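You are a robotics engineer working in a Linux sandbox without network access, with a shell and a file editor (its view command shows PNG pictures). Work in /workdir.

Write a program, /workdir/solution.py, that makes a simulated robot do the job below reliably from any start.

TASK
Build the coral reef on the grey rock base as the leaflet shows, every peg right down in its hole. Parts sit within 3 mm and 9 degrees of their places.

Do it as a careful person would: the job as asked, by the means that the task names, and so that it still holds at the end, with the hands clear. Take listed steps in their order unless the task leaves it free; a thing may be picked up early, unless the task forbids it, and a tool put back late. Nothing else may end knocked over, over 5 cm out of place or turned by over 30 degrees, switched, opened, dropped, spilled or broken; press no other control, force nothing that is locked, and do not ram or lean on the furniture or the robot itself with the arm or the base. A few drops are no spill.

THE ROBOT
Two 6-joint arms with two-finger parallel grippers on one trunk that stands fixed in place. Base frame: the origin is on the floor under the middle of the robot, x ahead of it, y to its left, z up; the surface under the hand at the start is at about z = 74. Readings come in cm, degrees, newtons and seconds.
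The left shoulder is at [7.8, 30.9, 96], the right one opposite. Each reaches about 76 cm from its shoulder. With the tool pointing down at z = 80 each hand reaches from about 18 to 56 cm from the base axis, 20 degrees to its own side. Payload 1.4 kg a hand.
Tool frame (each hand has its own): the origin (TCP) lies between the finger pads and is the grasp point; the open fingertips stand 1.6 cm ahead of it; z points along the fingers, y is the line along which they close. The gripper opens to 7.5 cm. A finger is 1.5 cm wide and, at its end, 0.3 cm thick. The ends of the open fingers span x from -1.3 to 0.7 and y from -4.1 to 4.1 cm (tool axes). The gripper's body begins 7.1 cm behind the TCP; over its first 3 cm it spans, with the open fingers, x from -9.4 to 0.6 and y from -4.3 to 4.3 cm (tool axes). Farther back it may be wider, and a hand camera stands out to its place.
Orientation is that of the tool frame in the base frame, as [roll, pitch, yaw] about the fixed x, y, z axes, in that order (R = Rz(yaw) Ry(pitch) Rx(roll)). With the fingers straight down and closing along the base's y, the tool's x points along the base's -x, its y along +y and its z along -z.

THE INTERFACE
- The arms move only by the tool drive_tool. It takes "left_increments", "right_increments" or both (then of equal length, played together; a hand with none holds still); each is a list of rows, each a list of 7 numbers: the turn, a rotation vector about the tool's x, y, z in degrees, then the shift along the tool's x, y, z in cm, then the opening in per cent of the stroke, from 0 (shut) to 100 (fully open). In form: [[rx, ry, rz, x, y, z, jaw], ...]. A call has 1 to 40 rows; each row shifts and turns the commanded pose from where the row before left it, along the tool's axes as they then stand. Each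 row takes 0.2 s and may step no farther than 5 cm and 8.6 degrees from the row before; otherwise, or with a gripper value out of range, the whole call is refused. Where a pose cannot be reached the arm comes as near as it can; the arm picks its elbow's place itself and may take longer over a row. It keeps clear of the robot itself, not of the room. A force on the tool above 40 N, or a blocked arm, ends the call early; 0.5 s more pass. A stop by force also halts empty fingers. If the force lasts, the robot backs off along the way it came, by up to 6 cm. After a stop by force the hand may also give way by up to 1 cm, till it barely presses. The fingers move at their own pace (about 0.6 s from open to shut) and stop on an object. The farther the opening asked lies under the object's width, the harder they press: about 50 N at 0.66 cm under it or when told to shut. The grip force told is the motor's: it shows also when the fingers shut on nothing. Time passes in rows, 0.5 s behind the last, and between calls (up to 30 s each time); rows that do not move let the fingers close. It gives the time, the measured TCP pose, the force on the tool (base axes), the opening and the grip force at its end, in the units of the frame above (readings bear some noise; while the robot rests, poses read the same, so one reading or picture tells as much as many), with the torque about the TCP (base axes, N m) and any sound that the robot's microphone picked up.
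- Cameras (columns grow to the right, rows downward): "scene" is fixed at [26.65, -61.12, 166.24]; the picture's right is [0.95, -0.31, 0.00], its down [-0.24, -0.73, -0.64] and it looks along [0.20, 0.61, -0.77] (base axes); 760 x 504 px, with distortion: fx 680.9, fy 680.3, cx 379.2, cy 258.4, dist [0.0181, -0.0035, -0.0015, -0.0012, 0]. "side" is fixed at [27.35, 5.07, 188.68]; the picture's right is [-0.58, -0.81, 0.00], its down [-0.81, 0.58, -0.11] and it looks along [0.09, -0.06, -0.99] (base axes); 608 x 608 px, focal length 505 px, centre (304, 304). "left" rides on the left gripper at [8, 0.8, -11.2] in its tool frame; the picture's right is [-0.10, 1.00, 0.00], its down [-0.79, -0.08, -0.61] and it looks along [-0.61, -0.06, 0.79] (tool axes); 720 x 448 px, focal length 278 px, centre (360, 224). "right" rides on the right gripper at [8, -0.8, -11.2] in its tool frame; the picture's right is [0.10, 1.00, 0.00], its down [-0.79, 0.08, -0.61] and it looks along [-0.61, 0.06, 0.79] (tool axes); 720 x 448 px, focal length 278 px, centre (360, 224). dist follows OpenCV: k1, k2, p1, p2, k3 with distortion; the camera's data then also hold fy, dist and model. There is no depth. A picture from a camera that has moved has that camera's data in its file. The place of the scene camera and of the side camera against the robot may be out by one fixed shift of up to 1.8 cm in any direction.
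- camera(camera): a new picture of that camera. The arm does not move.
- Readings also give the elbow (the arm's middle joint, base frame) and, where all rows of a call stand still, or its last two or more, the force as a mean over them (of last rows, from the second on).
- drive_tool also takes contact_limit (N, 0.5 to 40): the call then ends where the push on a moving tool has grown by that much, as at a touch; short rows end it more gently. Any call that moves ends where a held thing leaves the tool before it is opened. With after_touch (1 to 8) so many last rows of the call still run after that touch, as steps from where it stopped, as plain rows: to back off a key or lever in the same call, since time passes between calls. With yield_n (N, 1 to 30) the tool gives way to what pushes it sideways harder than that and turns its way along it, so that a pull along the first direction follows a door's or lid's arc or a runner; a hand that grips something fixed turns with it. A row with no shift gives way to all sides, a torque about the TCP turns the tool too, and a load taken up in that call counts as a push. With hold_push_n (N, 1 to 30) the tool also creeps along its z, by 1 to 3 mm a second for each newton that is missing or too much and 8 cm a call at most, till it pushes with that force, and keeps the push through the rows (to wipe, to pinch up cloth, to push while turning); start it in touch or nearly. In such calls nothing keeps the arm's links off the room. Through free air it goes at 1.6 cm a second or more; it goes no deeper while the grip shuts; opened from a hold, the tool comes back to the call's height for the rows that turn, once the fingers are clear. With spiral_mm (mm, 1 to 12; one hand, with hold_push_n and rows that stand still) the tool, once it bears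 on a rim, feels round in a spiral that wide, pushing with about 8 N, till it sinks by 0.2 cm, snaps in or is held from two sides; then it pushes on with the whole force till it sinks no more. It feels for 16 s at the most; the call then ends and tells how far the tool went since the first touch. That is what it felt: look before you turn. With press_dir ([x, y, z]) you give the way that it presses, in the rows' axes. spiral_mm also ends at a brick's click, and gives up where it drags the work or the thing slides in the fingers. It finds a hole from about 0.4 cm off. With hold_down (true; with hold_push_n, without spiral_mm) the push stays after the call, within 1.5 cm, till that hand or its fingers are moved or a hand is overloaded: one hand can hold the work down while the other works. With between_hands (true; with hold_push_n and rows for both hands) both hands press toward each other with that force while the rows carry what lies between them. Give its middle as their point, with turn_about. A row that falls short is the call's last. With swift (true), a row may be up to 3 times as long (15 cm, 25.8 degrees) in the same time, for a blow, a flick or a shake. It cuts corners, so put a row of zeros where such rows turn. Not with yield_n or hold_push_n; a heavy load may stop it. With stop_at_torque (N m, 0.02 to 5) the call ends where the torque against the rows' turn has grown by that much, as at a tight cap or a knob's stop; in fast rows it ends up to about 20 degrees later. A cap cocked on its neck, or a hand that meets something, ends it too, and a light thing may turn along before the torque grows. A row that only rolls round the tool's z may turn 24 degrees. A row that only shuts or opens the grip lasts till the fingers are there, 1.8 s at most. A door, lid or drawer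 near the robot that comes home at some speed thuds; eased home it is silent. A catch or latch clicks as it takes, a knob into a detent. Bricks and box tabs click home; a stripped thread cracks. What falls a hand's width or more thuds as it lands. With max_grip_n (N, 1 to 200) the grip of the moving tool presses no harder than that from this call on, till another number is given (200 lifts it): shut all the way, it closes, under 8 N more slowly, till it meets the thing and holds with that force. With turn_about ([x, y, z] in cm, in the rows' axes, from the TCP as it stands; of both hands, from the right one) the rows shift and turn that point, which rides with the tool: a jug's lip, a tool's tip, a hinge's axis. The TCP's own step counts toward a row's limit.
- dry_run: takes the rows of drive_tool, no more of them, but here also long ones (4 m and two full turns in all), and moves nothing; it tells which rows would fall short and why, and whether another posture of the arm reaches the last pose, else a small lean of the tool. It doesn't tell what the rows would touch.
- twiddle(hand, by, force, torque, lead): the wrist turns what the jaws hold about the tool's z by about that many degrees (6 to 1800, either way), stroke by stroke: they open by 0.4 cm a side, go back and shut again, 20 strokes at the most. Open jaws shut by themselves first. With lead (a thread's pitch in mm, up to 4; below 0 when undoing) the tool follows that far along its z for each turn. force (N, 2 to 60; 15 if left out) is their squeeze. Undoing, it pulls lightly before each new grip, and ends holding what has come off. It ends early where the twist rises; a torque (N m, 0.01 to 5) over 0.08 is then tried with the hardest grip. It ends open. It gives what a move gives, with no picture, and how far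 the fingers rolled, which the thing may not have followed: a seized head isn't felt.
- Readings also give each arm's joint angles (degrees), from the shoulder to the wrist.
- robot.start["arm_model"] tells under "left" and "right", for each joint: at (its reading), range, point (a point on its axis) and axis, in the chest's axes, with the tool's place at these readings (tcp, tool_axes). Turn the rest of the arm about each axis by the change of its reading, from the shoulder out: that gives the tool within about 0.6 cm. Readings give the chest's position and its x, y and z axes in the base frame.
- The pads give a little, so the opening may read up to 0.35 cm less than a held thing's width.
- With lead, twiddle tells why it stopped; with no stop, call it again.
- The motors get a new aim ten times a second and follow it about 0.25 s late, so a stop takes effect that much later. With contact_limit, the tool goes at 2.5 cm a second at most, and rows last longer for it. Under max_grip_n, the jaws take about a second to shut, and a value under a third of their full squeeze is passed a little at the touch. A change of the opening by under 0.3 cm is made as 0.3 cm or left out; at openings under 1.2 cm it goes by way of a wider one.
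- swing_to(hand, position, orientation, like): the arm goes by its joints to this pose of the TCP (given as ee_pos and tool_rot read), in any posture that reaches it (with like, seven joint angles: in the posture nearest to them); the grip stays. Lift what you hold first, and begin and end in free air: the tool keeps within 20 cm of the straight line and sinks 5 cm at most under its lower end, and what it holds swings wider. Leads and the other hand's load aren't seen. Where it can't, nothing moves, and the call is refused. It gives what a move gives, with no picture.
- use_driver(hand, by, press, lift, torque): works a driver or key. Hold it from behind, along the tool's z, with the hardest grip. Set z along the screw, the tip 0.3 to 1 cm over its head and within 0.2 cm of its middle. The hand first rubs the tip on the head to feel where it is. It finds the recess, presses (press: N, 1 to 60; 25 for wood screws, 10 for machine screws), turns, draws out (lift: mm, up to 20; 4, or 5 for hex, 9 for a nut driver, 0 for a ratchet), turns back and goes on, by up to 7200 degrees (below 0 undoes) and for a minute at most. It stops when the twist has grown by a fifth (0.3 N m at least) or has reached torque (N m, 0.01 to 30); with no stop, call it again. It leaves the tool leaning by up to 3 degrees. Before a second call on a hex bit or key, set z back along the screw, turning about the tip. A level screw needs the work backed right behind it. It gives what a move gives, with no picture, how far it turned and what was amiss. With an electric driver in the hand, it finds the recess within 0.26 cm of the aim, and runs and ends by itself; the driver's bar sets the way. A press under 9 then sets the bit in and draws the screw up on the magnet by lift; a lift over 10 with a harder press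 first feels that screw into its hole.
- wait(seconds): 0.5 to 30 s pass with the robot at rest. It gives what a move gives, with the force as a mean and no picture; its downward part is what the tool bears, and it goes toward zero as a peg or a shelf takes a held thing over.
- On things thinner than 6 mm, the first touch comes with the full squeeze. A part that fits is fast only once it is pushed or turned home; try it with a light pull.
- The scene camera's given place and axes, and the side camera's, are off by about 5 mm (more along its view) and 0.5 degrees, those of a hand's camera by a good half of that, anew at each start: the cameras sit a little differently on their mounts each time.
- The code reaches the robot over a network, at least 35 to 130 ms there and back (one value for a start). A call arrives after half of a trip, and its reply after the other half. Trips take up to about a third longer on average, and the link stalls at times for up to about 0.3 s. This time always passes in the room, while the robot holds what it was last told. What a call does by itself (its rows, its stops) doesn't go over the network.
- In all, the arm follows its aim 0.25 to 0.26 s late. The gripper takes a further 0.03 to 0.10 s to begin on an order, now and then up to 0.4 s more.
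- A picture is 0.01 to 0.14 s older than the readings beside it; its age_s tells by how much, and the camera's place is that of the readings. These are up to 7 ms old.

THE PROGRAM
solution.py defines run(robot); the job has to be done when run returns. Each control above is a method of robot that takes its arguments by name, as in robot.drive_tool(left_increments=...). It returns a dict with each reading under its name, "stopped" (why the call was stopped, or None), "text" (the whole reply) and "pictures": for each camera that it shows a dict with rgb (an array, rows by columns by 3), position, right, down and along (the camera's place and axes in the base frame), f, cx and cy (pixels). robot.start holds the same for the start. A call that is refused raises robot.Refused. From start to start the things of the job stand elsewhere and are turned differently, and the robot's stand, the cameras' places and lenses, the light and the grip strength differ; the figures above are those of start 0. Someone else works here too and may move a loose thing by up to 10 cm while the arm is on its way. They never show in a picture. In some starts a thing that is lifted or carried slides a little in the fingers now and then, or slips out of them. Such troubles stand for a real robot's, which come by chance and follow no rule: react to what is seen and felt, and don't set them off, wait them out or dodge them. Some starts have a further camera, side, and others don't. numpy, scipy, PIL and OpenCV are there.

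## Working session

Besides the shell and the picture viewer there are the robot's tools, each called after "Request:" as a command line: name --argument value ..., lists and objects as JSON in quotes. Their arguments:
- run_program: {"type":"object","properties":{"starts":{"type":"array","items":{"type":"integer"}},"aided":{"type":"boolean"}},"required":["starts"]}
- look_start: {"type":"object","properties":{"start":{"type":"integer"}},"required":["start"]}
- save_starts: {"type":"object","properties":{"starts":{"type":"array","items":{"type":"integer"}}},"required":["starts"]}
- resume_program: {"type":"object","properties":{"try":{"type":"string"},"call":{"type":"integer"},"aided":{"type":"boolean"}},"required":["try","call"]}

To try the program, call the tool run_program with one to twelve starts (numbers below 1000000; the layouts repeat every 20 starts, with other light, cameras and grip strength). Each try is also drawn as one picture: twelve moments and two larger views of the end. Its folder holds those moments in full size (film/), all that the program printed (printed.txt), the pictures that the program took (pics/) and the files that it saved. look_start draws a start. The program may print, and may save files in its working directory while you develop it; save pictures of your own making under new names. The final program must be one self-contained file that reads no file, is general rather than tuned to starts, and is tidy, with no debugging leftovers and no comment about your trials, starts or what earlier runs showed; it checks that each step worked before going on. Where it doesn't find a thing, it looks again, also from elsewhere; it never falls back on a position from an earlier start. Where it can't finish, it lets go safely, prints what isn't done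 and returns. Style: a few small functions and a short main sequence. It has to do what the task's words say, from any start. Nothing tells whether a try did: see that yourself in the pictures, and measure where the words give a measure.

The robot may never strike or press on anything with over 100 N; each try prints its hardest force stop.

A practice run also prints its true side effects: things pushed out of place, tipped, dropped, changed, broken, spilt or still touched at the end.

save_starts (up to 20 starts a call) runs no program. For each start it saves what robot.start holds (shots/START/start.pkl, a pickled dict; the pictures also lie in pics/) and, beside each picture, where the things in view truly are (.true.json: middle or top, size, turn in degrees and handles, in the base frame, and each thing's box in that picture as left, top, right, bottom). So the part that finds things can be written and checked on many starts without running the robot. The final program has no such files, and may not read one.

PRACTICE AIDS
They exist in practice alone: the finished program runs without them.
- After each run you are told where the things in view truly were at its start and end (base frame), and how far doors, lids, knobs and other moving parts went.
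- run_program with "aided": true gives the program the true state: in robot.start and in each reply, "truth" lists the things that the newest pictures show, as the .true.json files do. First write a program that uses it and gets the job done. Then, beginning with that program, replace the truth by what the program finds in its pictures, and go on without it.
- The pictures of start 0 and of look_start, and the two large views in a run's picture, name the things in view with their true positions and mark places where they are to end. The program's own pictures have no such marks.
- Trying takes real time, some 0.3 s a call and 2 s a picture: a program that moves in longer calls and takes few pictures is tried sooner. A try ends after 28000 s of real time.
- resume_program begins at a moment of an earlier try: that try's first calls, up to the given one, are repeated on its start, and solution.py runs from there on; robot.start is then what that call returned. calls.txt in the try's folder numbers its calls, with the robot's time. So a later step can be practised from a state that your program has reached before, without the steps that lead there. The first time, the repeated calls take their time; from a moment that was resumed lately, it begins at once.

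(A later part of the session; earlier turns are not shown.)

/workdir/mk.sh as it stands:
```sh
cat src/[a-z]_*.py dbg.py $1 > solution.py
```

View /workdir/runs/023_start91/film.png

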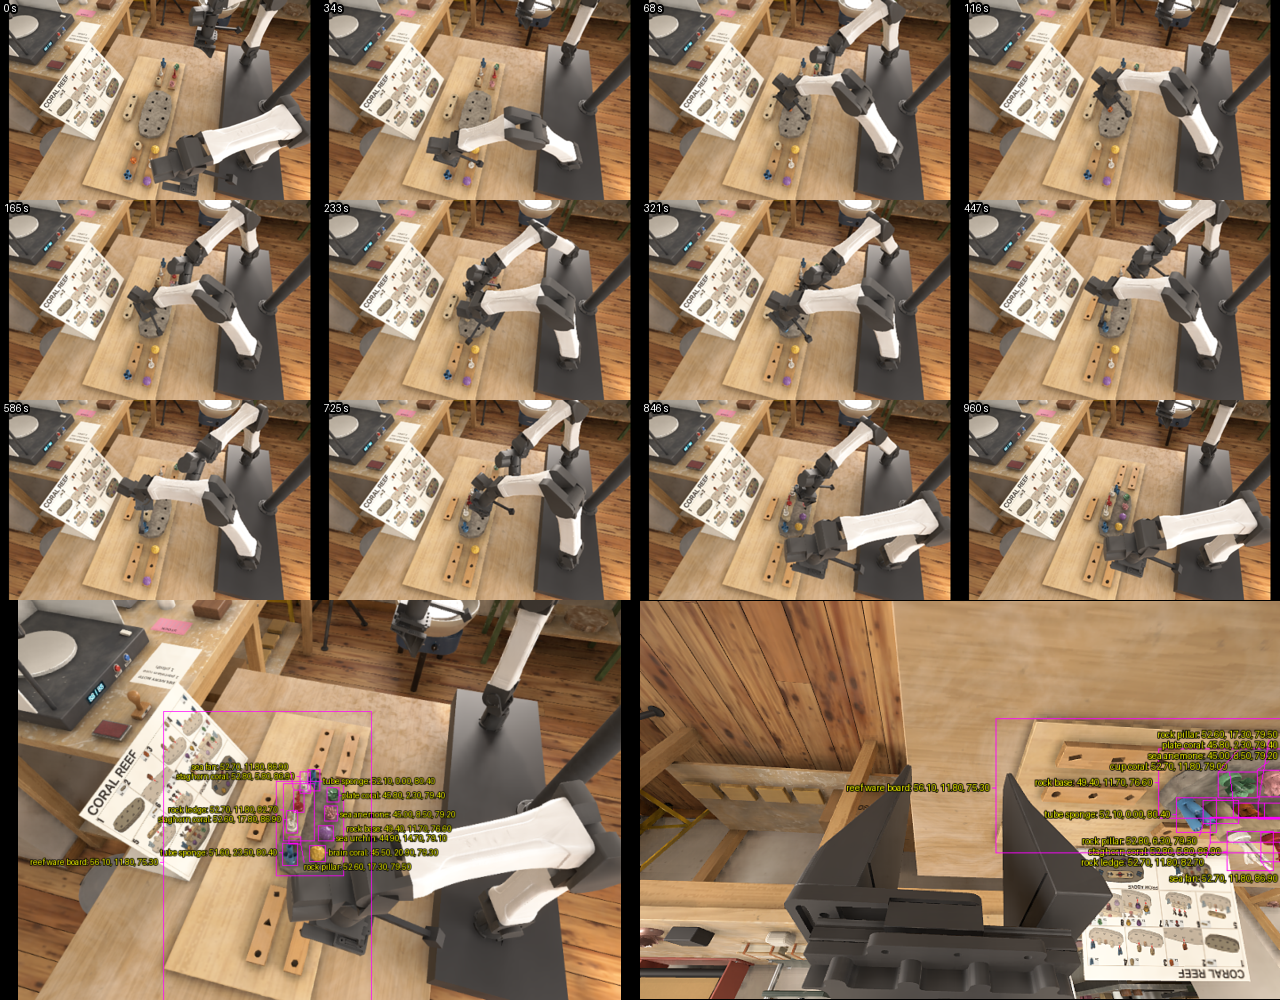

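Request:
run_program --starts '[92,93,94,95,96,97,98,99,100,101,102,103]'

```text
start 92: the program ran to its end; ended at 1001 s after 796 calls; force stops 0; side effects: none; picture: runs/024_start92/film.png
truly, at the start (base frame, cm): rock base middle [50.8, 13.0, 76.6], turned -90.0 degrees; cup coral middle [54.5, 40.5, 77.6], turned -60.0 degrees; tube sponge middle [54.5, 47.5, 79.0], turned -105.0 degrees; tube sponge middle [54.5, -21.5, 79.0], turned -90.0 degrees; staghorn coral middle [46.0, 40.5, 79.1], turned -65.0 degrees; staghorn coral middle [54.5, -14.5, 79.1], turned -75.0 degrees; sea fan middle [46.0, -14.5, 79.1], turned -80.0 degrees; brain coral middle [46.0, 33.5, 77.9], turned -90.0 degrees; sea urchin middle [46.0, 47.5, 77.7], turned -110.0 degrees; sea anemone middle [46.0, -7.5, 77.8], turned -115.0 degrees; plate coral middle [46.0, -21.5, 78.0], turned -70.0 degrees; rock pillar middle [54.5, 33.5, 78.1], turned -75.0 degrees; rock pillar middle [54.5, -7.5, 78.1], turned -120.0 degrees; rock ledge middle [65.0, 13.0, 77.1], turned -90.0 degrees
truly, at the end (base frame, cm): rock base middle [50.8, 13.1, 76.6], turned -90.0 degrees; cup coral middle [54.1, 13.0, 79.0], turned -89.0 degrees; tube sponge middle [53.3, 24.8, 80.4], turned -90.0 degrees; tube sponge middle [53.2, 1.2, 80.4], turned -91.0 degrees; staghorn coral middle [54.1, 19.0, 86.9], turned -90.0 degrees; staghorn coral middle [54.2, 7.0, 86.9], turned -90.0 degrees; sea fan middle [54.1, 13.0, 86.9], turned -91.0 degrees; brain coral middle [47.1, 22.3, 79.3], turned -91.0 degrees; sea urchin middle [46.3, 16.1, 79.1], turned -88.0 degrees; sea anemone middle [46.4, 9.9, 79.2], turned -89.0 degrees; plate coral middle [47.1, 3.7, 79.4], turned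 -90.0 degrees; rock pillar middle [54.1, 18.5, 79.5], turned -90.0 degrees; rock pillar middle [54.1, 7.5, 79.5], turned -90.0 degrees; rock ledge middle [54.1, 13.0, 82.7], turned -90.0 degrees; reef ware board middle [57.5, 13.0, 75.3], turned -90.0 degrees
The reef is built.

start 93: the program ran to its end; ended at 1019 s after 873 calls; force stops 0; side effects: none; picture: runs/024_start93/film.png
truly, at the start (base frame, cm): rock base middle [50.8, 13.0, 76.6], turned -90.0 degrees; cup coral middle [54.5, 40.5, 77.6], turned -60.0 degrees; tube sponge middle [54.5, 47.5, 79.0], turned -105.0 degrees; tube sponge middle [54.5, -21.5, 79.0], turned -90.0 degrees; staghorn coral middle [46.0, 40.5, 79.1], turned -65.0 degrees; staghorn coral middle [54.5, -14.5, 79.1], turned -75.0 degrees; sea fan middle [46.0, -14.5, 79.1], turned -80.0 degrees; brain coral middle [46.0, 33.5, 77.9], turned -90.0 degrees; sea urchin middle [46.0, 47.5, 77.7], turned -110.0 degrees; sea anemone middle [46.0, -7.5, 77.8], turned -115.0 degrees; plate coral middle [46.0, -21.5, 78.0], turned -70.0 degrees; rock pillar middle [54.5, 33.5, 78.1], turned -75.0 degrees; rock pillar middle [54.5, -7.5, 78.1], turned -120.0 degrees; rock ledge middle [65.0, 13.0, 77.1], turned -90.0 degrees
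truly, at the end (base frame, cm): rock base middle [50.9, 13.1, 76.6], turned -90.0 degrees; cup coral middle [54.1, 13.0, 79.0], turned -89.0 degrees; tube sponge middle [53.2, 24.8, 80.4], turned -91.0 degrees; tube sponge middle [53.3, 1.3, 80.4], turned -91.0 degrees; staghorn coral middle [54.0, 19.0, 86.9], turned -89.0 degrees; staghorn coral middle [54.2, 7.0, 86.9], turned -91.0 degrees; sea fan middle [54.1, 13.0, 86.9], turned -89.0 degrees; brain coral middle [47.1, 22.3, 79.3], turned -90.0 degrees; sea urchin middle [46.4, 16.1, 79.1], turned -90.0 degrees; sea anemone middle [46.3, 10.0, 79.2], turned -90.0 degrees; plate coral middle [47.1, 3.7, 79.4], turned -91.0 degrees; rock pillar middle [54.0, 18.5, 79.5], turned -90.0 degrees; rock pillar middle [54.1, 7.5, 79.5], turned -90.0 degrees; rock ledge middle [54.1, 13.0, 82.7], turned -89.0 degrees; reef ware board middle [57.5, 13.0, 75.3], turned -90.0 degrees
The reef is built.

start 94: the program ran to its end; ended at 962 s after 794 calls; force stops 0; side effects: none; picture: runs/024_start94/film.png
truly, at the start (base frame, cm): rock base middle [48.9, 12.6, 76.6], turned -90.0 degrees; cup coral middle [52.4, 40.0, 77.6], turned -60.0 degrees; tube sponge middle [52.3, 47.0, 79.0], turned -105.0 degrees; tube sponge middle [52.9, -21.9, 79.0], turned -90.0 degrees; staghorn coral middle [43.9, 40.0, 79.1], turned -65.0 degrees; staghorn coral middle [52.8, -15.0, 79.1], turned -75.0 degrees; sea fan middle [44.3, -15.0, 79.1], turned -80.0 degrees; brain coral middle [43.9, 33.0, 77.9], turned -90.0 degrees; sea urchin middle [43.8, 47.0, 77.7], turned -110.0 degrees; sea anemone middle [44.3, -8.0, 77.8], turned -115.0 degrees; plate coral middle [44.4, -22.0, 78.0], turned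 -70.0 degrees; rock pillar middle [52.4, 33.0, 78.1], turned -75.0 degrees; rock pillar middle [52.8, -7.9, 78.1], turned -120.0 degrees; rock ledge middle [63.1, 12.6, 77.1], turned -90.0 degrees
truly, at the end (base frame, cm): rock base middle [48.9, 12.6, 76.6], turned -90.0 degrees; cup coral middle [52.2, 12.5, 79.0], turned -89.0 degrees; tube sponge middle [51.3, 24.3, 80.4], turned -91.0 degrees; tube sponge middle [51.5, 0.7, 80.4], turned -90.0 degrees; staghorn coral middle [52.2, 18.6, 86.9], turned -90.0 degrees; staghorn coral middle [52.3, 6.6, 86.9], turned -91.0 degrees; sea fan middle [52.2, 12.6, 86.9], turned -89.0 degrees; brain coral middle [45.1, 21.8, 79.3], turned -90.0 degrees; sea urchin middle [44.4, 15.6, 79.1], turned -88.0 degrees; sea anemone middle [44.5, 9.4, 79.2], turned -89.0 degrees; plate coral middle [45.2, 3.2, 79.4], turned -90.0 degrees; rock pillar middle [52.1, 18.1, 79.5], turned -90.0 degrees; rock pillar middle [52.2, 7.1, 79.5], turned -89.0 degrees; rock ledge middle [52.2, 12.6, 82.7], turned -90.0 degrees; reef ware board middle [55.6, 12.6, 75.3], turned -90.0 degrees
The reef is built.

start 95: the program ran to its end; ended at 979 s after 818 calls; force stops 0; side effects: none; picture: runs/024_start95/film.png
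truly, at the start (base frame, cm): rock base middle [50.5, 12.0, 76.6], turned -90.0 degrees; cup coral middle [54.3, 39.4, 77.6], turned -60.0 degrees; tube sponge middle [54.3, 46.4, 79.0], turned -105.0 degrees; tube sponge middle [54.1, -22.6, 79.0], turned -90.0 degrees; staghorn coral middle [45.8, 39.5, 79.1], turned -65.0 degrees; staghorn coral middle [54.1, -15.6, 79.1], turned -75.0 degrees; sea fan middle [45.6, -15.5, 79.1], turned -80.0 degrees; brain coral middle [45.7, 32.5, 77.9], turned -90.0 degrees; sea urchin middle [45.8, 46.5, 77.7], turned -110.0 degrees; sea anemone middle [45.6, -8.5, 77.8], turned -115.0 degrees; plate coral middle [45.6, -22.6, 78.0], turned -70.0 degrees; rock pillar middle [54.2, 32.4, 78.1], turned -75.0 degrees; rock pillar middle [54.1, -8.6, 78.1], turned -120.0 degrees; rock ledge middle [64.7, 11.9, 77.1], turned -90.0 degrees
truly, at the end (base frame, cm): rock base middle [50.5, 12.0, 76.6], turned -90.0 degrees; cup coral middle [53.7, 11.9, 79.0], turned -90.0 degrees; tube sponge middle [52.9, 23.7, 80.4], turned -89.0 degrees; tube sponge middle [52.9, 0.2, 80.4], turned -91.0 degrees; staghorn coral middle [53.8, 18.0, 86.9], turned -91.0 degrees; staghorn coral middle [53.8, 6.0, 86.9], turned -91.0 degrees; sea fan middle [53.8, 11.9, 86.9], turned -89.0 degrees; brain coral middle [46.8, 21.2, 79.3], turned -91.0 degrees; sea urchin middle [46.0, 15.1, 79.1], turned -91.0 degrees; sea anemone middle [46.0, 8.9, 79.2], turned -90.0 degrees; plate coral middle [46.7, 2.7, 79.4], turned -90.0 degrees; rock pillar middle [53.8, 17.4, 79.5], turned -90.0 degrees; rock pillar middle [53.7, 6.5, 79.5], turned -90.0 degrees; rock ledge middle [53.8, 12.0, 82.7], turned -90.0 degrees; reef ware board middle [57.2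, 11.9, 75.3], turned -90.0 degrees
The reef is built.

start 96: the program ran to its end; ended at 1021 s after 824 calls; force stops 0; side effects: none; picture: runs/024_start96/film.png
truly, at the start (base frame, cm): rock base middle [50.3, 12.2, 76.6], turned -90.0 degrees; cup coral middle [53.9, 39.6, 77.6], turned -60.0 degrees; tube sponge middle [53.9, 46.6, 79.0], turned -105.0 degrees; tube sponge middle [54.1, -22.4, 79.0], turned -90.0 degrees; staghorn coral middle [45.4, 39.6, 79.1], turned -65.0 degrees; staghorn coral middle [54.1, -15.4, 79.1], turned -75.0 degrees; sea fan middle [45.6, -15.4, 79.1], turned -80.0 degrees; brain coral middle [45.4, 32.6, 77.9], turned -90.0 degrees; sea urchin middle [45.4, 46.6, 77.7], turned -110.0 degrees; sea anemone middle [45.6, -8.4, 77.8], turned -115.0 degrees; plate coral middle [45.7, -22.4, 78.0], turned -70.0 degrees; rock pillar middle [53.9, 32.6, 78.1], turned -75.0 degrees; rock pillar middle [54.1, -8.4, 78.1], turned -120.0 degrees; rock ledge middle [64.5, 12.2, 77.1], turned -90.0 degrees
truly, at the end (base frame, cm): rock base middle [50.4, 12.2, 76.6], turned -90.0 degrees; cup coral middle [53.6, 12.1, 79.0], turned -90.0 degrees; tube sponge middle [52.7, 23.9, 80.4], turned -89.0 degrees; tube sponge middle [52.8, 0.4, 80.4], turned -92.0 degrees; staghorn coral middle [53.7, 18.1, 86.9], turned -90.0 degrees; staghorn coral middle [53.7, 6.2, 86.9], turned -89.0 degrees; sea fan middle [53.6, 12.1, 86.9], turned -91.0 degrees; brain coral middle [46.5, 21.4, 79.3], turned -91.0 degrees; sea urchin middle [45.9, 15.2, 79.1], turned -89.0 degrees; sea anemone middle [45.9, 9.0, 79.2], turned -89.0 degrees; plate coral middle [46.6, 2.8, 79.4], turned -89.0 degrees; rock pillar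 middle [53.6, 17.6, 79.5], turned -90.0 degrees; rock pillar middle [53.6, 6.6, 79.5], turned -90.0 degrees; rock ledge middle [53.6, 12.1, 82.7], turned -90.0 degrees
The reef is built.

start 97: the program ran to its end; ended at 1042 s after 888 calls; force stops 0; side effects: none; picture: runs/024_start97/film.png
truly, at the start (base frame, cm): rock base middle [50.8, 13.0, 76.6], turned -90.0 degrees; cup coral middle [54.5, 40.5, 77.6], turned -60.0 degrees; tube sponge middle [54.5, 47.5, 79.0], turned -105.0 degrees; tube sponge middle [54.5, -21.5, 79.0], turned -90.0 degrees; staghorn coral middle [46.0, 40.5, 79.1], turned -65.0 degrees; staghorn coral middle [54.5, -14.5, 79.1], turned -75.0 degrees; sea fan middle [46.0, -14.5, 79.1], turned -80.0 degrees; brain coral middle [46.0, 33.5, 77.9], turned -90.0 degrees; sea urchin middle [46.0, 47.5, 77.7], turned -110.0 degrees; sea anemone middle [46.0, -7.5, 77.8], turned -115.0 degrees; plate coral middle [46.0, -21.5, 78.0], turned -70.0 degrees; rock pillar middle [54.5, 33.5, 78.1], turned -75.0 degrees; rock pillar middle [54.5, -7.5, 78.1], turned -120.0 degrees; rock ledge middle [65.0, 13.0, 77.1], turned -90.0 degrees
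truly, at the end (base frame, cm): rock base middle [50.9, 13.0, 76.6], turned -90.0 degrees; cup coral middle [54.0, 13.0, 79.0], turned -88.0 degrees; tube sponge middle [53.3, 24.8, 80.4], turned -90.0 degrees; tube sponge middle [53.3, 1.2, 80.4], turned -92.0 degrees; staghorn coral middle [54.1, 19.0, 86.9], turned -89.0 degrees; staghorn coral middle [54.1, 7.0, 86.9], turned -90.0 degrees; sea fan middle [54.1, 12.9, 86.9], turned -89.0 degrees; brain coral middle [47.1, 22.3, 79.3], turned -90.0 degrees; sea urchin middle [46.4, 16.1, 79.1], turned -90.0 degrees; sea anemone middle [46.4, 9.9, 79.2], turned -89.0 degrees; plate coral middle [47.1, 3.7, 79.4], turned -90.0 degrees; rock pillar middle [54.1, 18.5, 79.5], turned -90.0 degrees; rock pillar middle [54.1, 7.5, 79.5], turned -90.0 degrees; rock ledge middle [54.1, 12.9, 82.7], turned -90.0 degrees; reef ware board middle [57.5, 13.0, 75.3], turned -90.0 degrees
The reef is built.

start 98: the program ran to its end; ended at 1030 s after 820 calls; force stops 0; side effects: none; picture: runs/024_start98/film.png
truly, at the start (base frame, cm): rock base middle [50.8, 13.0, 76.6], turned -90.0 degrees; cup coral middle [54.5, 40.5, 77.6], turned -60.0 degrees; tube sponge middle [54.5, 47.5, 79.0], turned -105.0 degrees; tube sponge middle [54.5, -21.5, 79.0], turned -90.0 degrees; staghorn coral middle [46.0, 40.5, 79.1], turned -65.0 degrees; staghorn coral middle [54.5, -14.5, 79.1], turned -75.0 degrees; sea fan middle [46.0, -14.5, 79.1], turned -80.0 degrees; brain coral middle [46.0, 33.5, 77.9], turned -90.0 degrees; sea urchin middle [46.0, 47.5, 77.7], turned -110.0 degrees; sea anemone middle [46.0, -7.5, 77.8], turned -115.0 degrees; plate coral middle [46.0, -21.5, 78.0], turned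 -70.0 degrees; rock pillar middle [54.5, 33.5, 78.1], turned -75.0 degrees; rock pillar middle [54.5, -7.5, 78.1], turned -120.0 degrees; rock ledge middle [65.0, 13.0, 77.1], turned -90.0 degrees
truly, at the end (base frame, cm): rock base middle [50.8, 13.1, 76.6], turned -90.0 degrees; cup coral middle [54.0, 13.0, 79.0], turned -90.0 degrees; tube sponge middle [53.2, 24.8, 80.4], turned -91.0 degrees; tube sponge middle [53.3, 1.2, 80.4], turned -92.0 degrees; staghorn coral middle [53.9, 19.1, 86.9], turned -90.0 degrees; staghorn coral middle [54.1, 7.0, 86.9], turned -91.0 degrees; sea fan middle [54.0, 13.0, 86.9], turned -89.0 degrees; brain coral middle [47.1, 22.3, 79.3], turned -90.0 degrees; sea urchin middle [46.4, 16.1, 79.1], turned -89.0 degrees; sea anemone middle [46.3, 9.9, 79.2], turned -89.0 degrees; plate coral middle [47.1, 3.7, 79.4], turned -90.0 degrees; rock pillar middle [54.0, 18.5, 79.5], turned -90.0 degrees; rock pillar middle [54.1, 7.5, 79.5], turned -90.0 degrees; rock ledge middle [54.0, 13.1, 82.7], turned -89.0 degrees; reef ware board middle [57.5, 13.0, 75.3], turned -90.0 degrees
The reef is built.

start 99: the program ran to its end; ended at 1023 s after 801 calls; force stops 0; side effects: none; picture: runs/024_start99/film.png
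truly, at the start (base frame, cm): rock base middle [50.8, 13.0, 76.6], turned -90.0 degrees; cup coral middle [54.5, 40.5, 77.6], turned -60.0 degrees; tube sponge middle [54.5, 47.5, 79.0], turned -105.0 degrees; tube sponge middle [54.5, -21.5, 79.0], turned -90.0 degrees; staghorn coral middle [46.0, 40.5, 79.1], turned -65.0 degrees; staghorn coral middle [54.5, -14.5, 79.1], turned -75.0 degrees; sea fan middle [46.0, -14.5, 79.1], turned -80.0 degrees; brain coral middle [46.0, 33.5, 77.9], turned -90.0 degrees; sea urchin middle [46.0, 47.5, 77.7], turned -110.0 degrees; sea anemone middle [46.0, -7.5, 77.8], turned -115.0 degrees; plate coral middle [46.0, -21.5, 78.0], turned -70.0 degrees; rock pillar middle [54.5, 33.5, 78.1], turned -75.0 degrees; rock pillar middle [54.5, -7.5, 78.1], turned -120.0 degrees; rock ledge middle [65.0, 13.0, 77.1], turned -90.0 degrees
truly, at the end (base frame, cm): rock base middle [50.8, 13.1, 76.6], turned -90.0 degrees; cup coral middle [54.0, 13.0, 79.0], turned -90.0 degrees; tube sponge middle [53.3, 24.8, 80.4], turned -89.0 degrees; tube sponge middle [53.3, 1.3, 80.4], turned -91.0 degrees; staghorn coral middle [54.1, 19.0, 86.9], turned -89.0 degrees; staghorn coral middle [54.2, 7.0, 86.9], turned -90.0 degrees; sea fan middle [54.1, 13.0, 86.9], turned -89.0 degrees; brain coral middle [47.1, 22.3, 79.3], turned -90.0 degrees; sea urchin middle [46.3, 16.1, 79.1], turned -88.0 degrees; sea anemone middle [46.4, 9.9, 79.2], turned -89.0 degrees; plate coral middle [47.1, 3.7, 79.4], turned -92.0 degrees; rock pillar middle [54.0, 18.5, 79.5], turned -90.0 degrees; rock pillar middle [54.1, 7.5, 79.5], turned -90.0 degrees; rock ledge middle [54.1, 13.0, 82.7], turned -89.0 degrees; reef ware board middle [57.5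, 13.0, 75.3], turned -90.0 degrees
The reef is built.

start 100: the program ran to its end; ended at 950 s after 779 calls; force stops 0; side effects: none; picture: runs/024_start100/film.png
truly, at the start (base frame, cm): rock base middle [49.7, 11.5, 76.6], turned -91.0 degrees; cup coral middle [53.8, 38.9, 77.6], turned -61.0 degrees; tube sponge middle [53.9, 45.9, 79.0], turned -106.0 degrees; tube sponge middle [52.9, -23.1, 79.0], turned -91.0 degrees; staghorn coral middle [45.3, 39.0, 79.1], turned -66.0 degrees; staghorn coral middle [53.0, -16.1, 79.1], turned -76.0 degrees; sea fan middle [44.5, -16.0, 79.1], turned -81.0 degrees; brain coral middle [45.2, 32.0, 77.9], turned -91.0 degrees; sea urchin middle [45.4, 46.0, 77.7], turned -111.0 degrees; sea anemone middle [44.6, -9.0, 77.8], turned -116.0 degrees; plate coral middle [44.5, -23.0, 78.0], turned -71.0 degrees; rock pillar middle [53.7, 31.9, 78.1], turned -76.0 degrees; rock pillar middle [53.1, -9.1, 78.1], turned -121.0 degrees; rock ledge middle [63.9, 11.2, 77.1], turned -91.0 degrees
truly, at the end (base frame, cm): rock base middle [49.8, 11.5, 76.6], turned -91.0 degrees; cup coral middle [52.9, 11.4, 79.0], turned -90.0 degrees; tube sponge middle [52.3, 23.2, 80.4], turned -91.0 degrees; tube sponge middle [52.0, -0.4, 80.4], turned -92.0 degrees; staghorn coral middle [53.1, 17.4, 86.9], turned -91.0 degrees; staghorn coral middle [53.0, 5.5, 86.9], turned -92.0 degrees; sea fan middle [53.0, 11.4, 86.9], turned -91.0 degrees; brain coral middle [46.1, 20.8, 79.3], turned -90.0 degrees; sea urchin middle [45.3, 14.6, 79.1], turned -92.0 degrees; sea anemone middle [45.2, 8.4, 79.2], turned -90.0 degrees; plate coral middle [45.9, 2.2, 79.4], turned -91.0 degrees; rock pillar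 middle [53.1, 16.9, 79.5], turned -91.0 degrees; rock pillar middle [52.9, 5.9, 79.5], turned -91.0 degrees; rock ledge middle [53.0, 11.4, 82.7], turned -91.0 degrees; reef ware board middle [56.4, 11.3, 75.3], turned -91.0 degrees
The reef is built.

start 101: the program ran to its end; ended at 395 s after 329 calls; force stops 0; side effects: none; picture: runs/024_start101/film.png
truly, at the start (base frame, cm): rock base middle [50.0, 13.8, 76.6], turned -89.0 degrees; cup coral middle [53.3, 41.3, 77.6], turned -59.0 degrees; tube sponge middle [53.2, 48.3, 79.0], turned -104.0 degrees; tube sponge middle [54.2, -20.7, 79.0], turned -89.0 degrees; staghorn coral middle [44.8, 41.1, 79.1], turned -64.0 degrees; staghorn coral middle [54.1, -13.7, 79.1], turned -74.0 degrees; sea fan middle [45.6, -13.9, 79.1], turned -79.0 degrees; brain coral middle [44.9, 34.1, 77.9], turned -89.0 degrees; sea urchin middle [44.7, 48.1, 77.7], turned -109.0 degrees; sea anemone middle [45.5, -6.9, 77.8], turned -114.0 degrees; plate coral middle [45.8, -20.9, 78.0], turned -69.0 degrees; rock pillar middle [53.4, 34.3, 78.1], turned -74.0 degrees; rock pillar middle [54.0, -6.7, 78.1], turned -119.0 degrees; rock ledge middle [64.2, 13.9, 77.1], turned -89.0 degrees
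truly, at the end (base frame, cm): rock base middle [50.0, 13.8, 76.6], turned -89.0 degrees; cup coral middle [53.2, 13.8, 79.0], turned -88.0 degrees; tube sponge middle [52.3, 25.5, 80.4], turned -89.0 degrees; tube sponge middle [62.3, -19.4, 76.5], turned 169.0 degrees; staghorn coral middle [44.8, 41.1, 79.1], turned -64.0 degrees; staghorn coral middle [54.1, -13.7, 79.1], turned -74.0 degrees; sea fan middle [45.6, -13.9, 79.1], turned -79.0 degrees; brain coral middle [44.9, 34.1, 77.9], turned -89.0 degrees; sea urchin middle [44.7, 48.1, 77.7], turned -109.0 degrees; sea anemone middle [45.5, -6.9, 77.8], turned -114.0 degrees; plate coral middle [45.8, -20.9, 78.0], turned -69.0 degrees; rock pillar middle [53.2, 19.3, 79.5], turned -89.0 degrees; rock pillar middle [53.3, 8.3, 79.5], turned -89.0 degrees; rock ledge middle [64.2, 13.9, 77.1], turned -89.0 degrees; reef ware board middle [56.7, 13.8, 75.3], turned -89.0 degrees
Setback with the tube sponge: stopped in row 5 (right hand): the held thing left the tool; the commanded pose is now the measured one.
Setback with the tube sponge: it is not to be seen where it should stand.
Setback with the tube sponge: it is not to be seen where it should stand.
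Setback with the tube sponge: it is not to be seen where it should stand.
Stopped: the tube sponge could not be built in.
Not built in: tube sponge, rock ledge, sea fan, staghorn coral, staghorn coral, sea urchin, brain coral, sea anemone, plate coral.

start 102: the program ran to its end; ended at 1478 s after 1284 calls; force stops 0; side effects: none; picture: runs/024_start102/film.png
truly, at the start (base frame, cm): rock base middle [49.9, 13.5, 76.6], turned -91.0 degrees; cup coral middle [54.1, 40.8, 77.6], turned -61.0 degrees; tube sponge middle [54.3, 47.8, 79.0], turned -106.0 degrees; tube sponge middle [52.9, -21.1, 79.0], turned -91.0 degrees; staghorn coral middle [45.6, 41.0, 79.1], turned -66.0 degrees; staghorn coral middle [53.0, -14.1, 79.1], turned -76.0 degrees; sea fan middle [44.5, -14.0, 79.1], turned -81.0 degrees; brain coral middle [45.5, 34.0, 77.9], turned -91.0 degrees; sea urchin middle [45.8, 48.0, 77.7], turned -111.0 degrees; sea anemone middle [44.6, -7.0, 77.8], turned -116.0 degrees; plate coral middle [44.4, -21.0, 78.0], turned -71.0 degrees; rock pillar middle [54.0, 33.8, 78.1], turned -76.0 degrees; rock pillar middle [53.1, -7.1, 78.1], turned -121.0 degrees; rock ledge middle [64.1, 13.1, 77.1], turned -91.0 degrees
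truly, at the end (base frame, cm): rock base middle [50.0, 13.5, 76.6], turned -91.0 degrees; cup coral middle [53.1, 13.3, 79.0], turned -92.0 degrees; tube sponge middle [52.6, 25.2, 80.4], turned -91.0 degrees; tube sponge middle [52.2, 1.6, 80.4], turned -93.0 degrees; staghorn coral middle [53.3, 19.4, 86.9], turned -90.0 degrees; staghorn coral middle [53.1, 7.4, 86.9], turned -93.0 degrees; sea fan middle [53.2, 13.4, 86.9], turned -91.0 degrees; brain coral middle [46.4, 22.8, 79.3], turned -91.0 degrees; sea urchin middle [45.5, 16.6, 79.1], turned -90.0 degrees; sea anemone middle [45.4, 10.4, 79.2], turned -90.0 degrees; plate coral middle [46.0, 4.2, 79.4], turned -91.0 degrees; rock pillar middle [53.3, 18.9, 79.5], turned -91.0 degrees; rock pillar middle [53.1, 7.9, 79.5], turned -92.0 degrees; rock ledge middle [53.2, 13.4, 82.7], turned -91.0 degrees; reef ware board middle [56.6, 13.3, 75.3], turned -91.0 degrees
Setback with the cup coral: a peg does not go into its hole.
Setback with the cup coral: a peg does not go into its hole.
The reef is built.

start 103: the program ran to its end; ended at 1010 s after 835 calls; force stops 0; side effects: none; picture: runs/024_start103/film.png
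truly, at the start (base frame, cm): rock base middle [50.6, 11.9, 76.6], turned -90.0 degrees; cup coral middle [54.2, 39.4, 77.6], turned -60.0 degrees; tube sponge middle [54.2, 46.4, 79.0], turned -105.0 degrees; tube sponge middle [54.4, -22.6, 79.0], turned -90.0 degrees; staghorn coral middle [45.7, 39.3, 79.1], turned -65.0 degrees; staghorn coral middle [54.4, -15.6, 79.1], turned -75.0 degrees; sea fan middle [45.9, -15.7, 79.1], turned -80.0 degrees; brain coral middle [45.7, 32.3, 77.9], turned -90.0 degrees; sea urchin middle [45.7, 46.3, 77.7], turned -110.0 degrees; sea anemone middle [45.9, -8.7, 77.8], turned -115.0 degrees; plate coral middle [45.9, -22.7, 78.0], turned -70.0 degrees; rock pillar middle [54.2, 32.4, 78.1], turned -75.0 degrees; rock pillar middle [54.4, -8.6, 78.1], turned -120.0 degrees; rock ledge middle [64.8, 11.9, 77.1], turned -90.0 degrees
truly, at the end (base frame, cm): rock base middle [50.7, 11.9, 76.6], turned -90.0 degrees; cup coral middle [53.9, 11.8, 79.0], turned -90.0 degrees; tube sponge middle [53.1, 23.6, 80.4], turned -89.0 degrees; tube sponge middle [53.1, 0.1, 80.4], turned -93.0 degrees; staghorn coral middle [53.9, 17.8, 86.9], turned -89.0 degrees; staghorn coral middle [54.0, 5.9, 86.9], turned -96.0 degrees; sea fan middle [54.0, 11.9, 86.9], turned -91.0 degrees; brain coral middle [46.9, 21.1, 79.3], turned -90.0 degrees; sea urchin middle [46.2, 15.0, 79.1], turned -90.0 degrees; sea anemone middle [46.2, 8.8, 79.2], turned -88.0 degrees; plate coral middle [46.9, 2.6, 79.4], turned -90.0 degrees; rock pillar middle [53.9, 17.4, 79.5], turned -90.0 degrees; rock pillar middle [53.9, 6.4, 79.5], turned -90.0 degrees; rock ledge middle [54.0, 11.9, 82.7], turned -90.0 degrees; reef ware board middle [57.3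, 11.9, 75.3], turned -90.0 degrees
The reef is built.
```

```bash
cd /workdir; ls runs/024_start101/pics | tail -14; ls runs/024_start101/film; sed -n '255,290p' runs/024_start101/calls.txt | tr '\n' ';'
```

```text
313_right.json
313_right.png
326_right.json
326_right.png
333_right.json
333_right.png
342_right.json
342_right.png
349_right.json
349_right.png
357_right.json
357_right.png
365_right.json
365_right.png
00_0s.png
01_25s.png
02_50s.png
03_67s.png
04_89s.png
05_113s.png
06_142s.png
07_178s.png
08_221s.png
09_262s.png
10_324s.png
11_395s.png
255 306.2 s camera;256 307.4 s drive_tool;257 308.6 s drive_tool;258 310.0 s drive_tool;259 311.6 s drive_tool;260 313.2 s drive_tool;261 314.3 s wait;262 314.4 s camera;263 315.9 s drive_tool;264 317.1 s drive_tool;265 318.3 s drive_tool;266 319.3 s drive_tool;267 320.7 s drive_tool;268 321.9 s drive_tool;269 323.0 s wait;270 323.1 s camera;271 324.4 s drive_tool;272 325.8 s drive_tool;273 326.8 s drive_tool;274 327.9 s wait;275 328.0 s camera;276 329.6 s drive_tool;277 330.8 s drive_tool;278 332.2 s drive_tool;279 333.4 s drive_tool;280 335.4 s drive_tool;281 336.6 s drive_tool;282 338.0 s drive_tool;283 339.6 s drive_tool;284 341.4 s drive_tool;285 343.5 s drive_tool;286 344.6 s wait;287 344.7 s camera;288 345.9 s drive_tool;289 347.1 s drive_tool;290 348.5 s drive_tool;
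```

View /workdir/runs/024_start101/film.png

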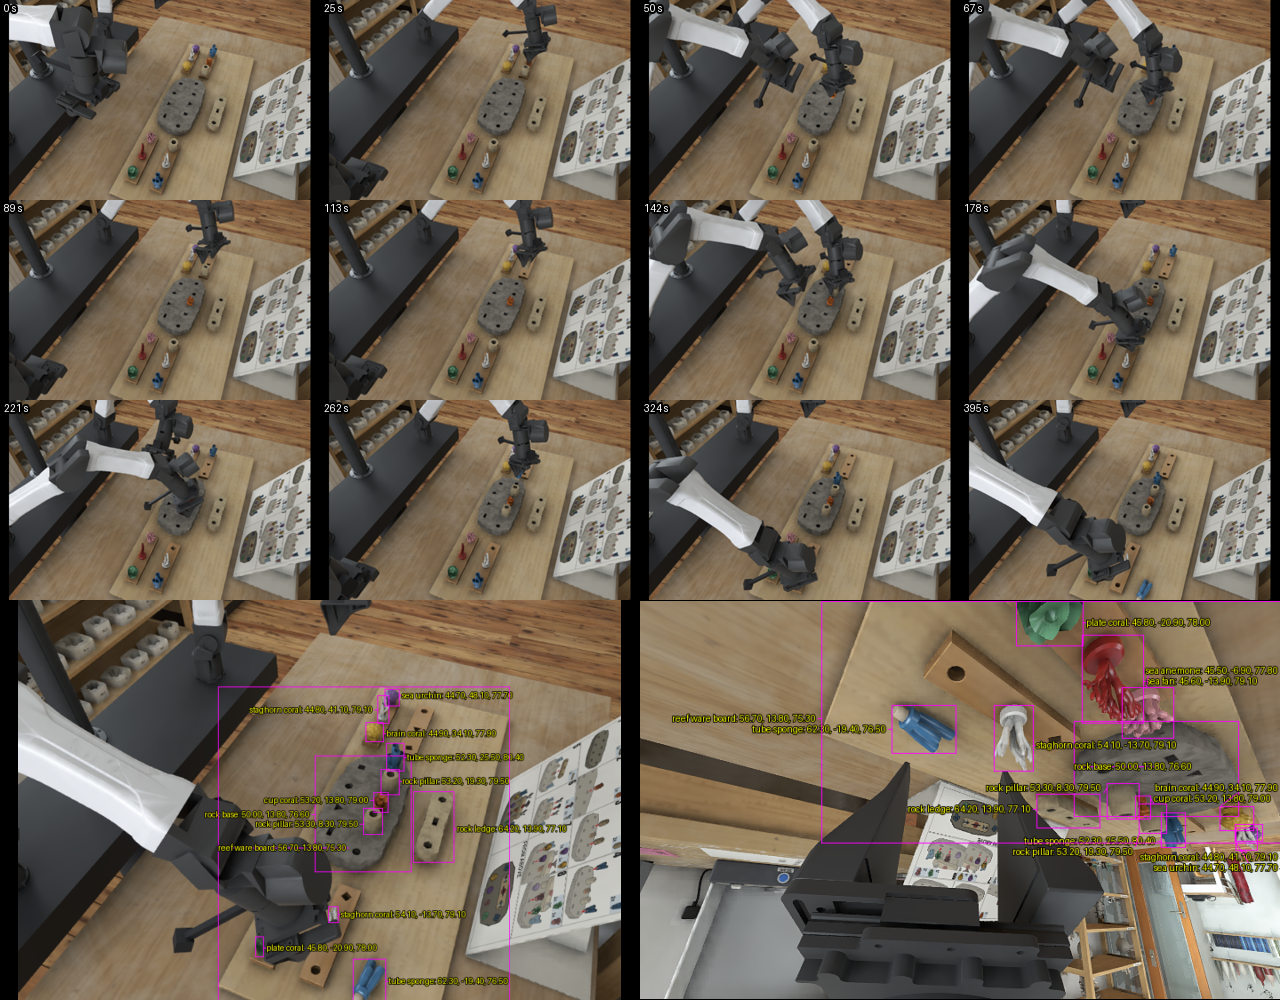

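```bash
cd /workdir && ls runs/024_start101/pics/*.png | tail -12 | tr '\n' ' '; python - <<'E'
import cv2,glob,numpy as np
f=sorted(glob.glob('/workdir/runs/024_start101/pics/*_right.png'))[-9:-3]
ims=[]
for p in f:
    im=cv2.imread(p)[60:360,160:560].copy();cv2.putText(im,p.split('/')[-1],(5,15),0,.5,(0,255,0),1);ims.append(im)
cv2.imwrite('/workdir/v/a.png',np.vstack([np.hstack(ims[:3]),np.hstack(ims[3:])]))
E
sh mk.sh none.py
```

```text
runs/024_start101/pics/266_right.png runs/024_start101/pics/285_left.png runs/024_start101/pics/291_right.png runs/024_start101/pics/299_right.png runs/024_start101/pics/307_right.png runs/024_start101/pics/313_right.png runs/024_start101/pics/326_right.png runs/024_start101/pics/333_right.png runs/024_start101/pics/342_right.png runs/024_start101/pics/349_right.png runs/024_start101/pics/357_right.png runs/024_start101/pics/365_right.png 
```

View /workdir/v/a.png

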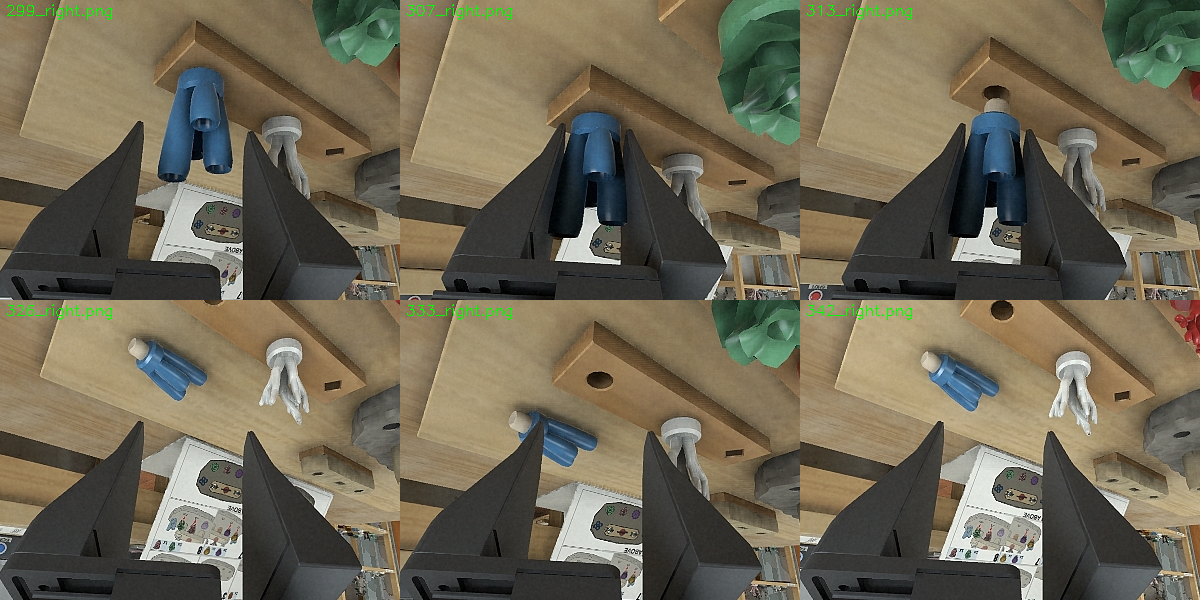

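Request:
run_program --starts '[101,102]'

```text
start 101: the program ran to its end; ended at 254 s after 210 calls; force stops 0; side effects: none; picture: runs/025_start101/film.png
truly, at the start (base frame, cm): rock base middle [50.0, 13.8, 76.6], turned -89.0 degrees; cup coral middle [53.3, 41.3, 77.6], turned -59.0 degrees; tube sponge middle [53.2, 48.3, 79.0], turned -104.0 degrees; tube sponge middle [54.2, -20.7, 79.0], turned -89.0 degrees; staghorn coral middle [44.8, 41.1, 79.1], turned -64.0 degrees; staghorn coral middle [54.1, -13.7, 79.1], turned -74.0 degrees; sea fan middle [45.6, -13.9, 79.1], turned -79.0 degrees; brain coral middle [44.9, 34.1, 77.9], turned -89.0 degrees; sea urchin middle [44.7, 48.1, 77.7], turned -109.0 degrees; sea anemone middle [45.5, -6.9, 77.8], turned -114.0 degrees; plate coral middle [45.8, -20.9, 78.0], turned -69.0 degrees; rock pillar middle [53.4, 34.3, 78.1], turned -74.0 degrees; rock pillar middle [54.0, -6.7, 78.1], turned -119.0 degrees; rock ledge middle [64.2, 13.9, 77.1], turned -89.0 degrees
truly, at the end (base frame, cm): rock base middle [50.0, 13.8, 76.6], turned -89.0 degrees; cup coral middle [53.2, 13.7, 79.0], turned -89.0 degrees; tube sponge middle [53.2, 48.3, 79.0], turned -104.0 degrees; tube sponge middle [54.2, -20.7, 79.0], turned -89.0 degrees; staghorn coral middle [44.8, 41.1, 79.1], turned -64.0 degrees; staghorn coral middle [54.1, -13.7, 79.1], turned -74.0 degrees; sea fan middle [45.6, -13.9, 79.1], turned -79.0 degrees; brain coral middle [44.9, 34.1, 77.9], turned -89.0 degrees; sea urchin middle [44.7, 48.1, 77.7], turned -109.0 degrees; sea anemone middle [45.5, -6.9, 77.8], turned -114.0 degrees; plate coral middle [45.8, -20.9, 78.0], turned -69.0 degrees; rock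 pillar middle [53.2, 19.3, 79.5], turned -89.0 degrees; rock pillar middle [55.2, 5.5, 79.8], turned -11.0 degrees; rock ledge middle [64.2, 13.9, 77.1], turned -89.0 degrees; reef ware board middle [56.7, 13.8, 75.3], turned -89.0 degrees; coral reef leaflet middle [85.2, 13.0, 87.3], turned -90.0 degrees
Setback with the rock pillar: stopped in row 6 (right hand): the held thing left the tool; the commanded pose is now the measured one.
Setback with the rock pillar: it is not to be seen where it should stand.
Setback with the rock pillar: it is not to be seen where it should stand.
Setback with the rock pillar: it is not to be seen where it should stand.
Stopped: the rock pillar could not be built in.
Not built in: rock pillar, tube sponge, tube sponge, rock ledge, sea fan, staghorn coral, staghorn coral, sea urchin, brain coral, sea anemone, plate coral.

start 102: the program ran to its end; ended at 77 s after 67 calls; force stops 1, the hardest at 40 N; side effects: none; picture: runs/025_start102/film.png
truly, at the start (base frame, cm): rock base middle [49.9, 13.5, 76.6], turned -91.0 degrees; cup coral middle [54.1, 40.8, 77.6], turned -61.0 degrees; tube sponge middle [54.3, 47.8, 79.0], turned -106.0 degrees; tube sponge middle [52.9, -21.1, 79.0], turned -91.0 degrees; staghorn coral middle [45.6, 41.0, 79.1], turned -66.0 degrees; staghorn coral middle [53.0, -14.1, 79.1], turned -76.0 degrees; sea fan middle [44.5, -14.0, 79.1], turned -81.0 degrees; brain coral middle [45.5, 34.0, 77.9], turned -91.0 degrees; sea urchin middle [45.8, 48.0, 77.7], turned -111.0 degrees; sea anemone middle [44.6, -7.0, 77.8], turned -116.0 degrees; plate coral middle [44.4, -21.0, 78.0], turned -71.0 degrees; rock pillar middle [54.0, 33.8, 78.1], turned -76.0 degrees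; rock pillar middle [53.1, -7.1, 78.1], turned -121.0 degrees; rock ledge middle [64.1, 13.1, 77.1], turned -91.0 degrees
truly, at the end (base frame, cm): rock base middle [49.9, 13.5, 76.6], turned -91.0 degrees; cup coral middle [53.1, 13.4, 79.0], turned -90.0 degrees; tube sponge middle [54.3, 47.8, 79.0], turned -106.0 degrees; tube sponge middle [52.9, -21.1, 79.0], turned -91.0 degrees; staghorn coral middle [45.6, 41.0, 79.1], turned -66.0 degrees; staghorn coral middle [53.0, -14.1, 79.1], turned -76.0 degrees; sea fan middle [44.5, -14.0, 79.1], turned -81.0 degrees; brain coral middle [45.5, 34.0, 77.9], turned -91.0 degrees; sea urchin middle [45.8, 48.0, 77.7], turned -111.0 degrees; sea anemone middle [44.6, -7.0, 77.8], turned -116.0 degrees; plate coral middle [44.4, -21.0, 78.0], turned -71.0 degrees; rock pillar middle [54.0, 33.8, 78.1], turned -76.0 degrees; rock pillar middle [53.1, -7.1, 78.1], turned -121.0 degrees; rock ledge middle [64.1, 13.1, 77.1], turned -91.0 degrees; reef ware board middle [56.6, 13.3, 75.3], turned -91.0 degrees; coral reef leaflet middle [85.2, 13.0, 87.3], turned -90.0 degrees
Stopped: stopped in row 1 (left hand): the force on the tool passed its limit at 40 N (the readings are from after the stop); the commanded pose is now the measured one.
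Not built in: cup coral, rock pillar, rock pillar, tube sponge, tube sponge, rock ledge, sea fan, staghorn coral, staghorn coral, sea urchin, brain coral, sea anemone, plate coral.
```

```bash
cd /workdir && cp clean_v13.py solution.py; cut -c1-200 runs/025_start102/out.txt; echo; tail -22 runs/025_start101/out.txt | cut -c1-170
```

```text
find_base (9, array([50.33, 13.39]), np.float64(-1.196018299242394))
find_base (9, array([50.76, 13.74]), np.float64(1.0883916005997636))
   look 0 c 6 get_bearings r True 270 0.86 innov [ 0.51  0.83  0.38  0.3  -0.28 -0.11] w 7.5 base [-0.02 -0.    0.  ] 
find_base (9, array([49.12, 14.58]), np.float64(-4.3715668339713964))
   look 1 c 13 get_bearings l True 278 0.85 innov [-0.92  0.62 -0.75  0.22  0.45 -0.09] w 7.5 base [-0.02 -0.01 -0.  ] 
cup coral call 13 left [-30.  20.   0.] t 16.4
   look 2 c 17 take l True 120 0.86 innov [-0.27  0.01 -0.1  -0.2  -0.07 -0.19] w 4.6 base [-0.01 -0.01 -0.  ] 
    spot take cup_coral 1 True 24 0.75 [-0.01  0.02 -0.    0.01 -0.01  0.06]  
   settle 17 F [-0.7, 0.0, -0.2] w 4.6 off [-0.23  0.11  0.01 -0.18 -0.02  0.01]
   look 3 c 21 take l True 103 0.85 innov [-0.05 -0.08  0.07 -0.05  0.04  0.02] w 4.6 base [-0.01 -0.01 -0.  ] 
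    spot take cup_coral 1 True 24 0.75 [-0.04  0.04  0.    0.02 -0.03  0.09]  
   settle 25 F [-1.0, -0.2, -0.7] w 4.6 off [ 0.07  0.16 -0.03 -0.01  0.04  0.04]
   look 4 c 29 take l True 75 0.77 innov [-0.01 -0.06  0.08  0.    0.03  0.02] w 2.64 base [-0.01 -0.01 -0.  ] 
   look 5 c 34 lift l True 115 0.85 innov [-0.08  0.03  0.08 -0.03  0.02 -0.04] w 2.64 base [-0.01 -0.01 -0.  ] 
   look 6 c 39 set_down l True 154 0.73 innov [ 0.31  0.06 -0.02  0.08  0.12 -0.09] w 2.64 base [-0.08 -0.    0.  ] 
   look 7 c 41 set_down r True 276 0.90 innov [ 0.06  0.01  0.25  0.06 -0.11  0.17] w 7.5 base [-0.07 -0.    0.  ] 
    spot set_down cup_coral 2 True 62 0.69 [ 2.1   1.35 -1.08 -0.02 -0.05  0.04]  
   settle 42 F [1.6, 0.6, -0.2] w 2.62 off [ 1.26  0.72 -0.49 -0.06 -0.04 -0.27]
   look 8 c 47 set_down l True 184 0.83 innov [ 0.25 -0.06 -0.22 -0.05 -0.09 -0.02] w 2.62 base [-0.09 -0.    0.01] 
   look 9 c 50 set_down r True 276 0.90 innov [-0.01  0.01  0.04 -0.01  0.02  0.01] w 7.5 base [-0.03 -0.01  0.01] 
    spot set_down cup_coral 2 True 65 0.75 [0.14 0.14 0.05 0.02 0.02 0.  ]  
   hover 52 F [-3.1, 0.8, 0.2] w 2.62 off [-0.03 -0.37 -0.15 -0.09 -0.05  1.43]
   down -0.03 66 F [-2.3, 1.4, 7.4] w 2.62 off [-0.16 -0.79 -0.8   0.06  0.01 -0.01]
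  STOP 67 drive_tool stopped in row 1 (left hand): the force on the tool passed its limit at 40 N (the readings are from after the stop); the commanded pose is now the measured one
  TEXT 67 ['stops so far: 1, the hardest at 40 N', 'stopped in row 1 (left hand): the force on the tool passed its limit at 40 N (the readings are from after the stop); the commanded pose is now the m
PRINT Stopped: stopped in row 1 (left hand): the force on the tool passed its limit at 40 N (the readings are from after the stop); the commanded pose is now the measured one.
PRINT Not built in: cup coral, rock pillar, rock pillar, tube sponge, tube sponge, rock ledge, sea fan, staghorn coral, staghorn coral, sea urchin, brain coral, sea anemone, plate coral.

   look 24 c 171 take l True 143 0.74 innov [ 0.19  0.03  0.2   0.06  0.24 -0.03] w 5.4 base [-0.06 -0.02  0.01] 
    spot take rock_pillar 1 False 0 0.00 [-0.  0. -0.  0.  0.  0.]  
   settle 172 F [-3.8, 2.2, -1.3] w 5.4 off [ 0.17 -0.01  0.18  0.01  0.08  0.01]
   look 25 c 177 take l True 126 0.73 innov [ 0.14 -0.07  0.01 -0.02  0.01 -0.03] w 5.4 base [-0.07 -0.01  0.01] 
    spot take rock_pillar 1 False 0 0.00 [0. 0. 0. 0. 0. 0.]  
PRINT Setback with the rock pillar: it is not to be seen where it should stand.
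rock pillar call 182 left [-60.  25.   0.] t 221.8
   look 26 c 185 take l True 123 0.77 innov [ 0.01 -0.06 -0.35 -0.05 -0.12  0.05] w 5.4 base [-0.08 -0.01  0.01] 
    spot take rock_pillar 1 False 0 0.00 [-0.  0. -0.  0.  0.  0.]  
   settle 186 F [-0.5, 0.4, 0.4] w 5.4 off [-0.4  -0.29 -0.18 -0.04 -0.09  0.16]
   look 27 c 191 take l True 107 0.77 innov [ 0.09 -0.02 -0.02  0.   -0.01 -0.02] w 5.4 base [-0.1  -0.01  0.02] 
    spot take rock_pillar 1 False 1 0.06 [ 0.  0. -0.  0. -0.  0.]  
PRINT Setback with the rock pillar: it is not to be seen where it should stand.
rock pillar call 196 left [-60.  25.   0.] t 238.1
   look 28 c 199 take l True 121 0.77 innov [ 0.13 -0.02  0.2   0.08  0.22  0.  ] w 5.4 base [-0.11 -0.01  0.01] 
    spot take rock_pillar 1 False 0 0.00 [-0.  0.  0.  0.  0.  0.]  
   settle 200 F [0.1, -0.7, 0.3] w 5.4 off [-0.36 -0.5   0.14  0.13 -0.02  0.33]
   look 29 c 205 take l True 103 0.75 innov [ 0.06 -0.06  0.02  0.04  0.06 -0.02] w 5.4 base [-0.1  -0.02  0.02] 
    spot take rock_pillar 1 False 1 0.06 [-0. -0.  0. -0.  0. -0.]  
PRINT Setback with the rock pillar: it is not to be seen where it should stand.
PRINT Stopped: the rock pillar could not be built in.
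PRINT Not built in: rock pillar, tube sponge, tube sponge, rock ledge, sea fan, staghorn coral, staghorn coral, sea urchin, brain coral, sea anemone, plate coral.
```

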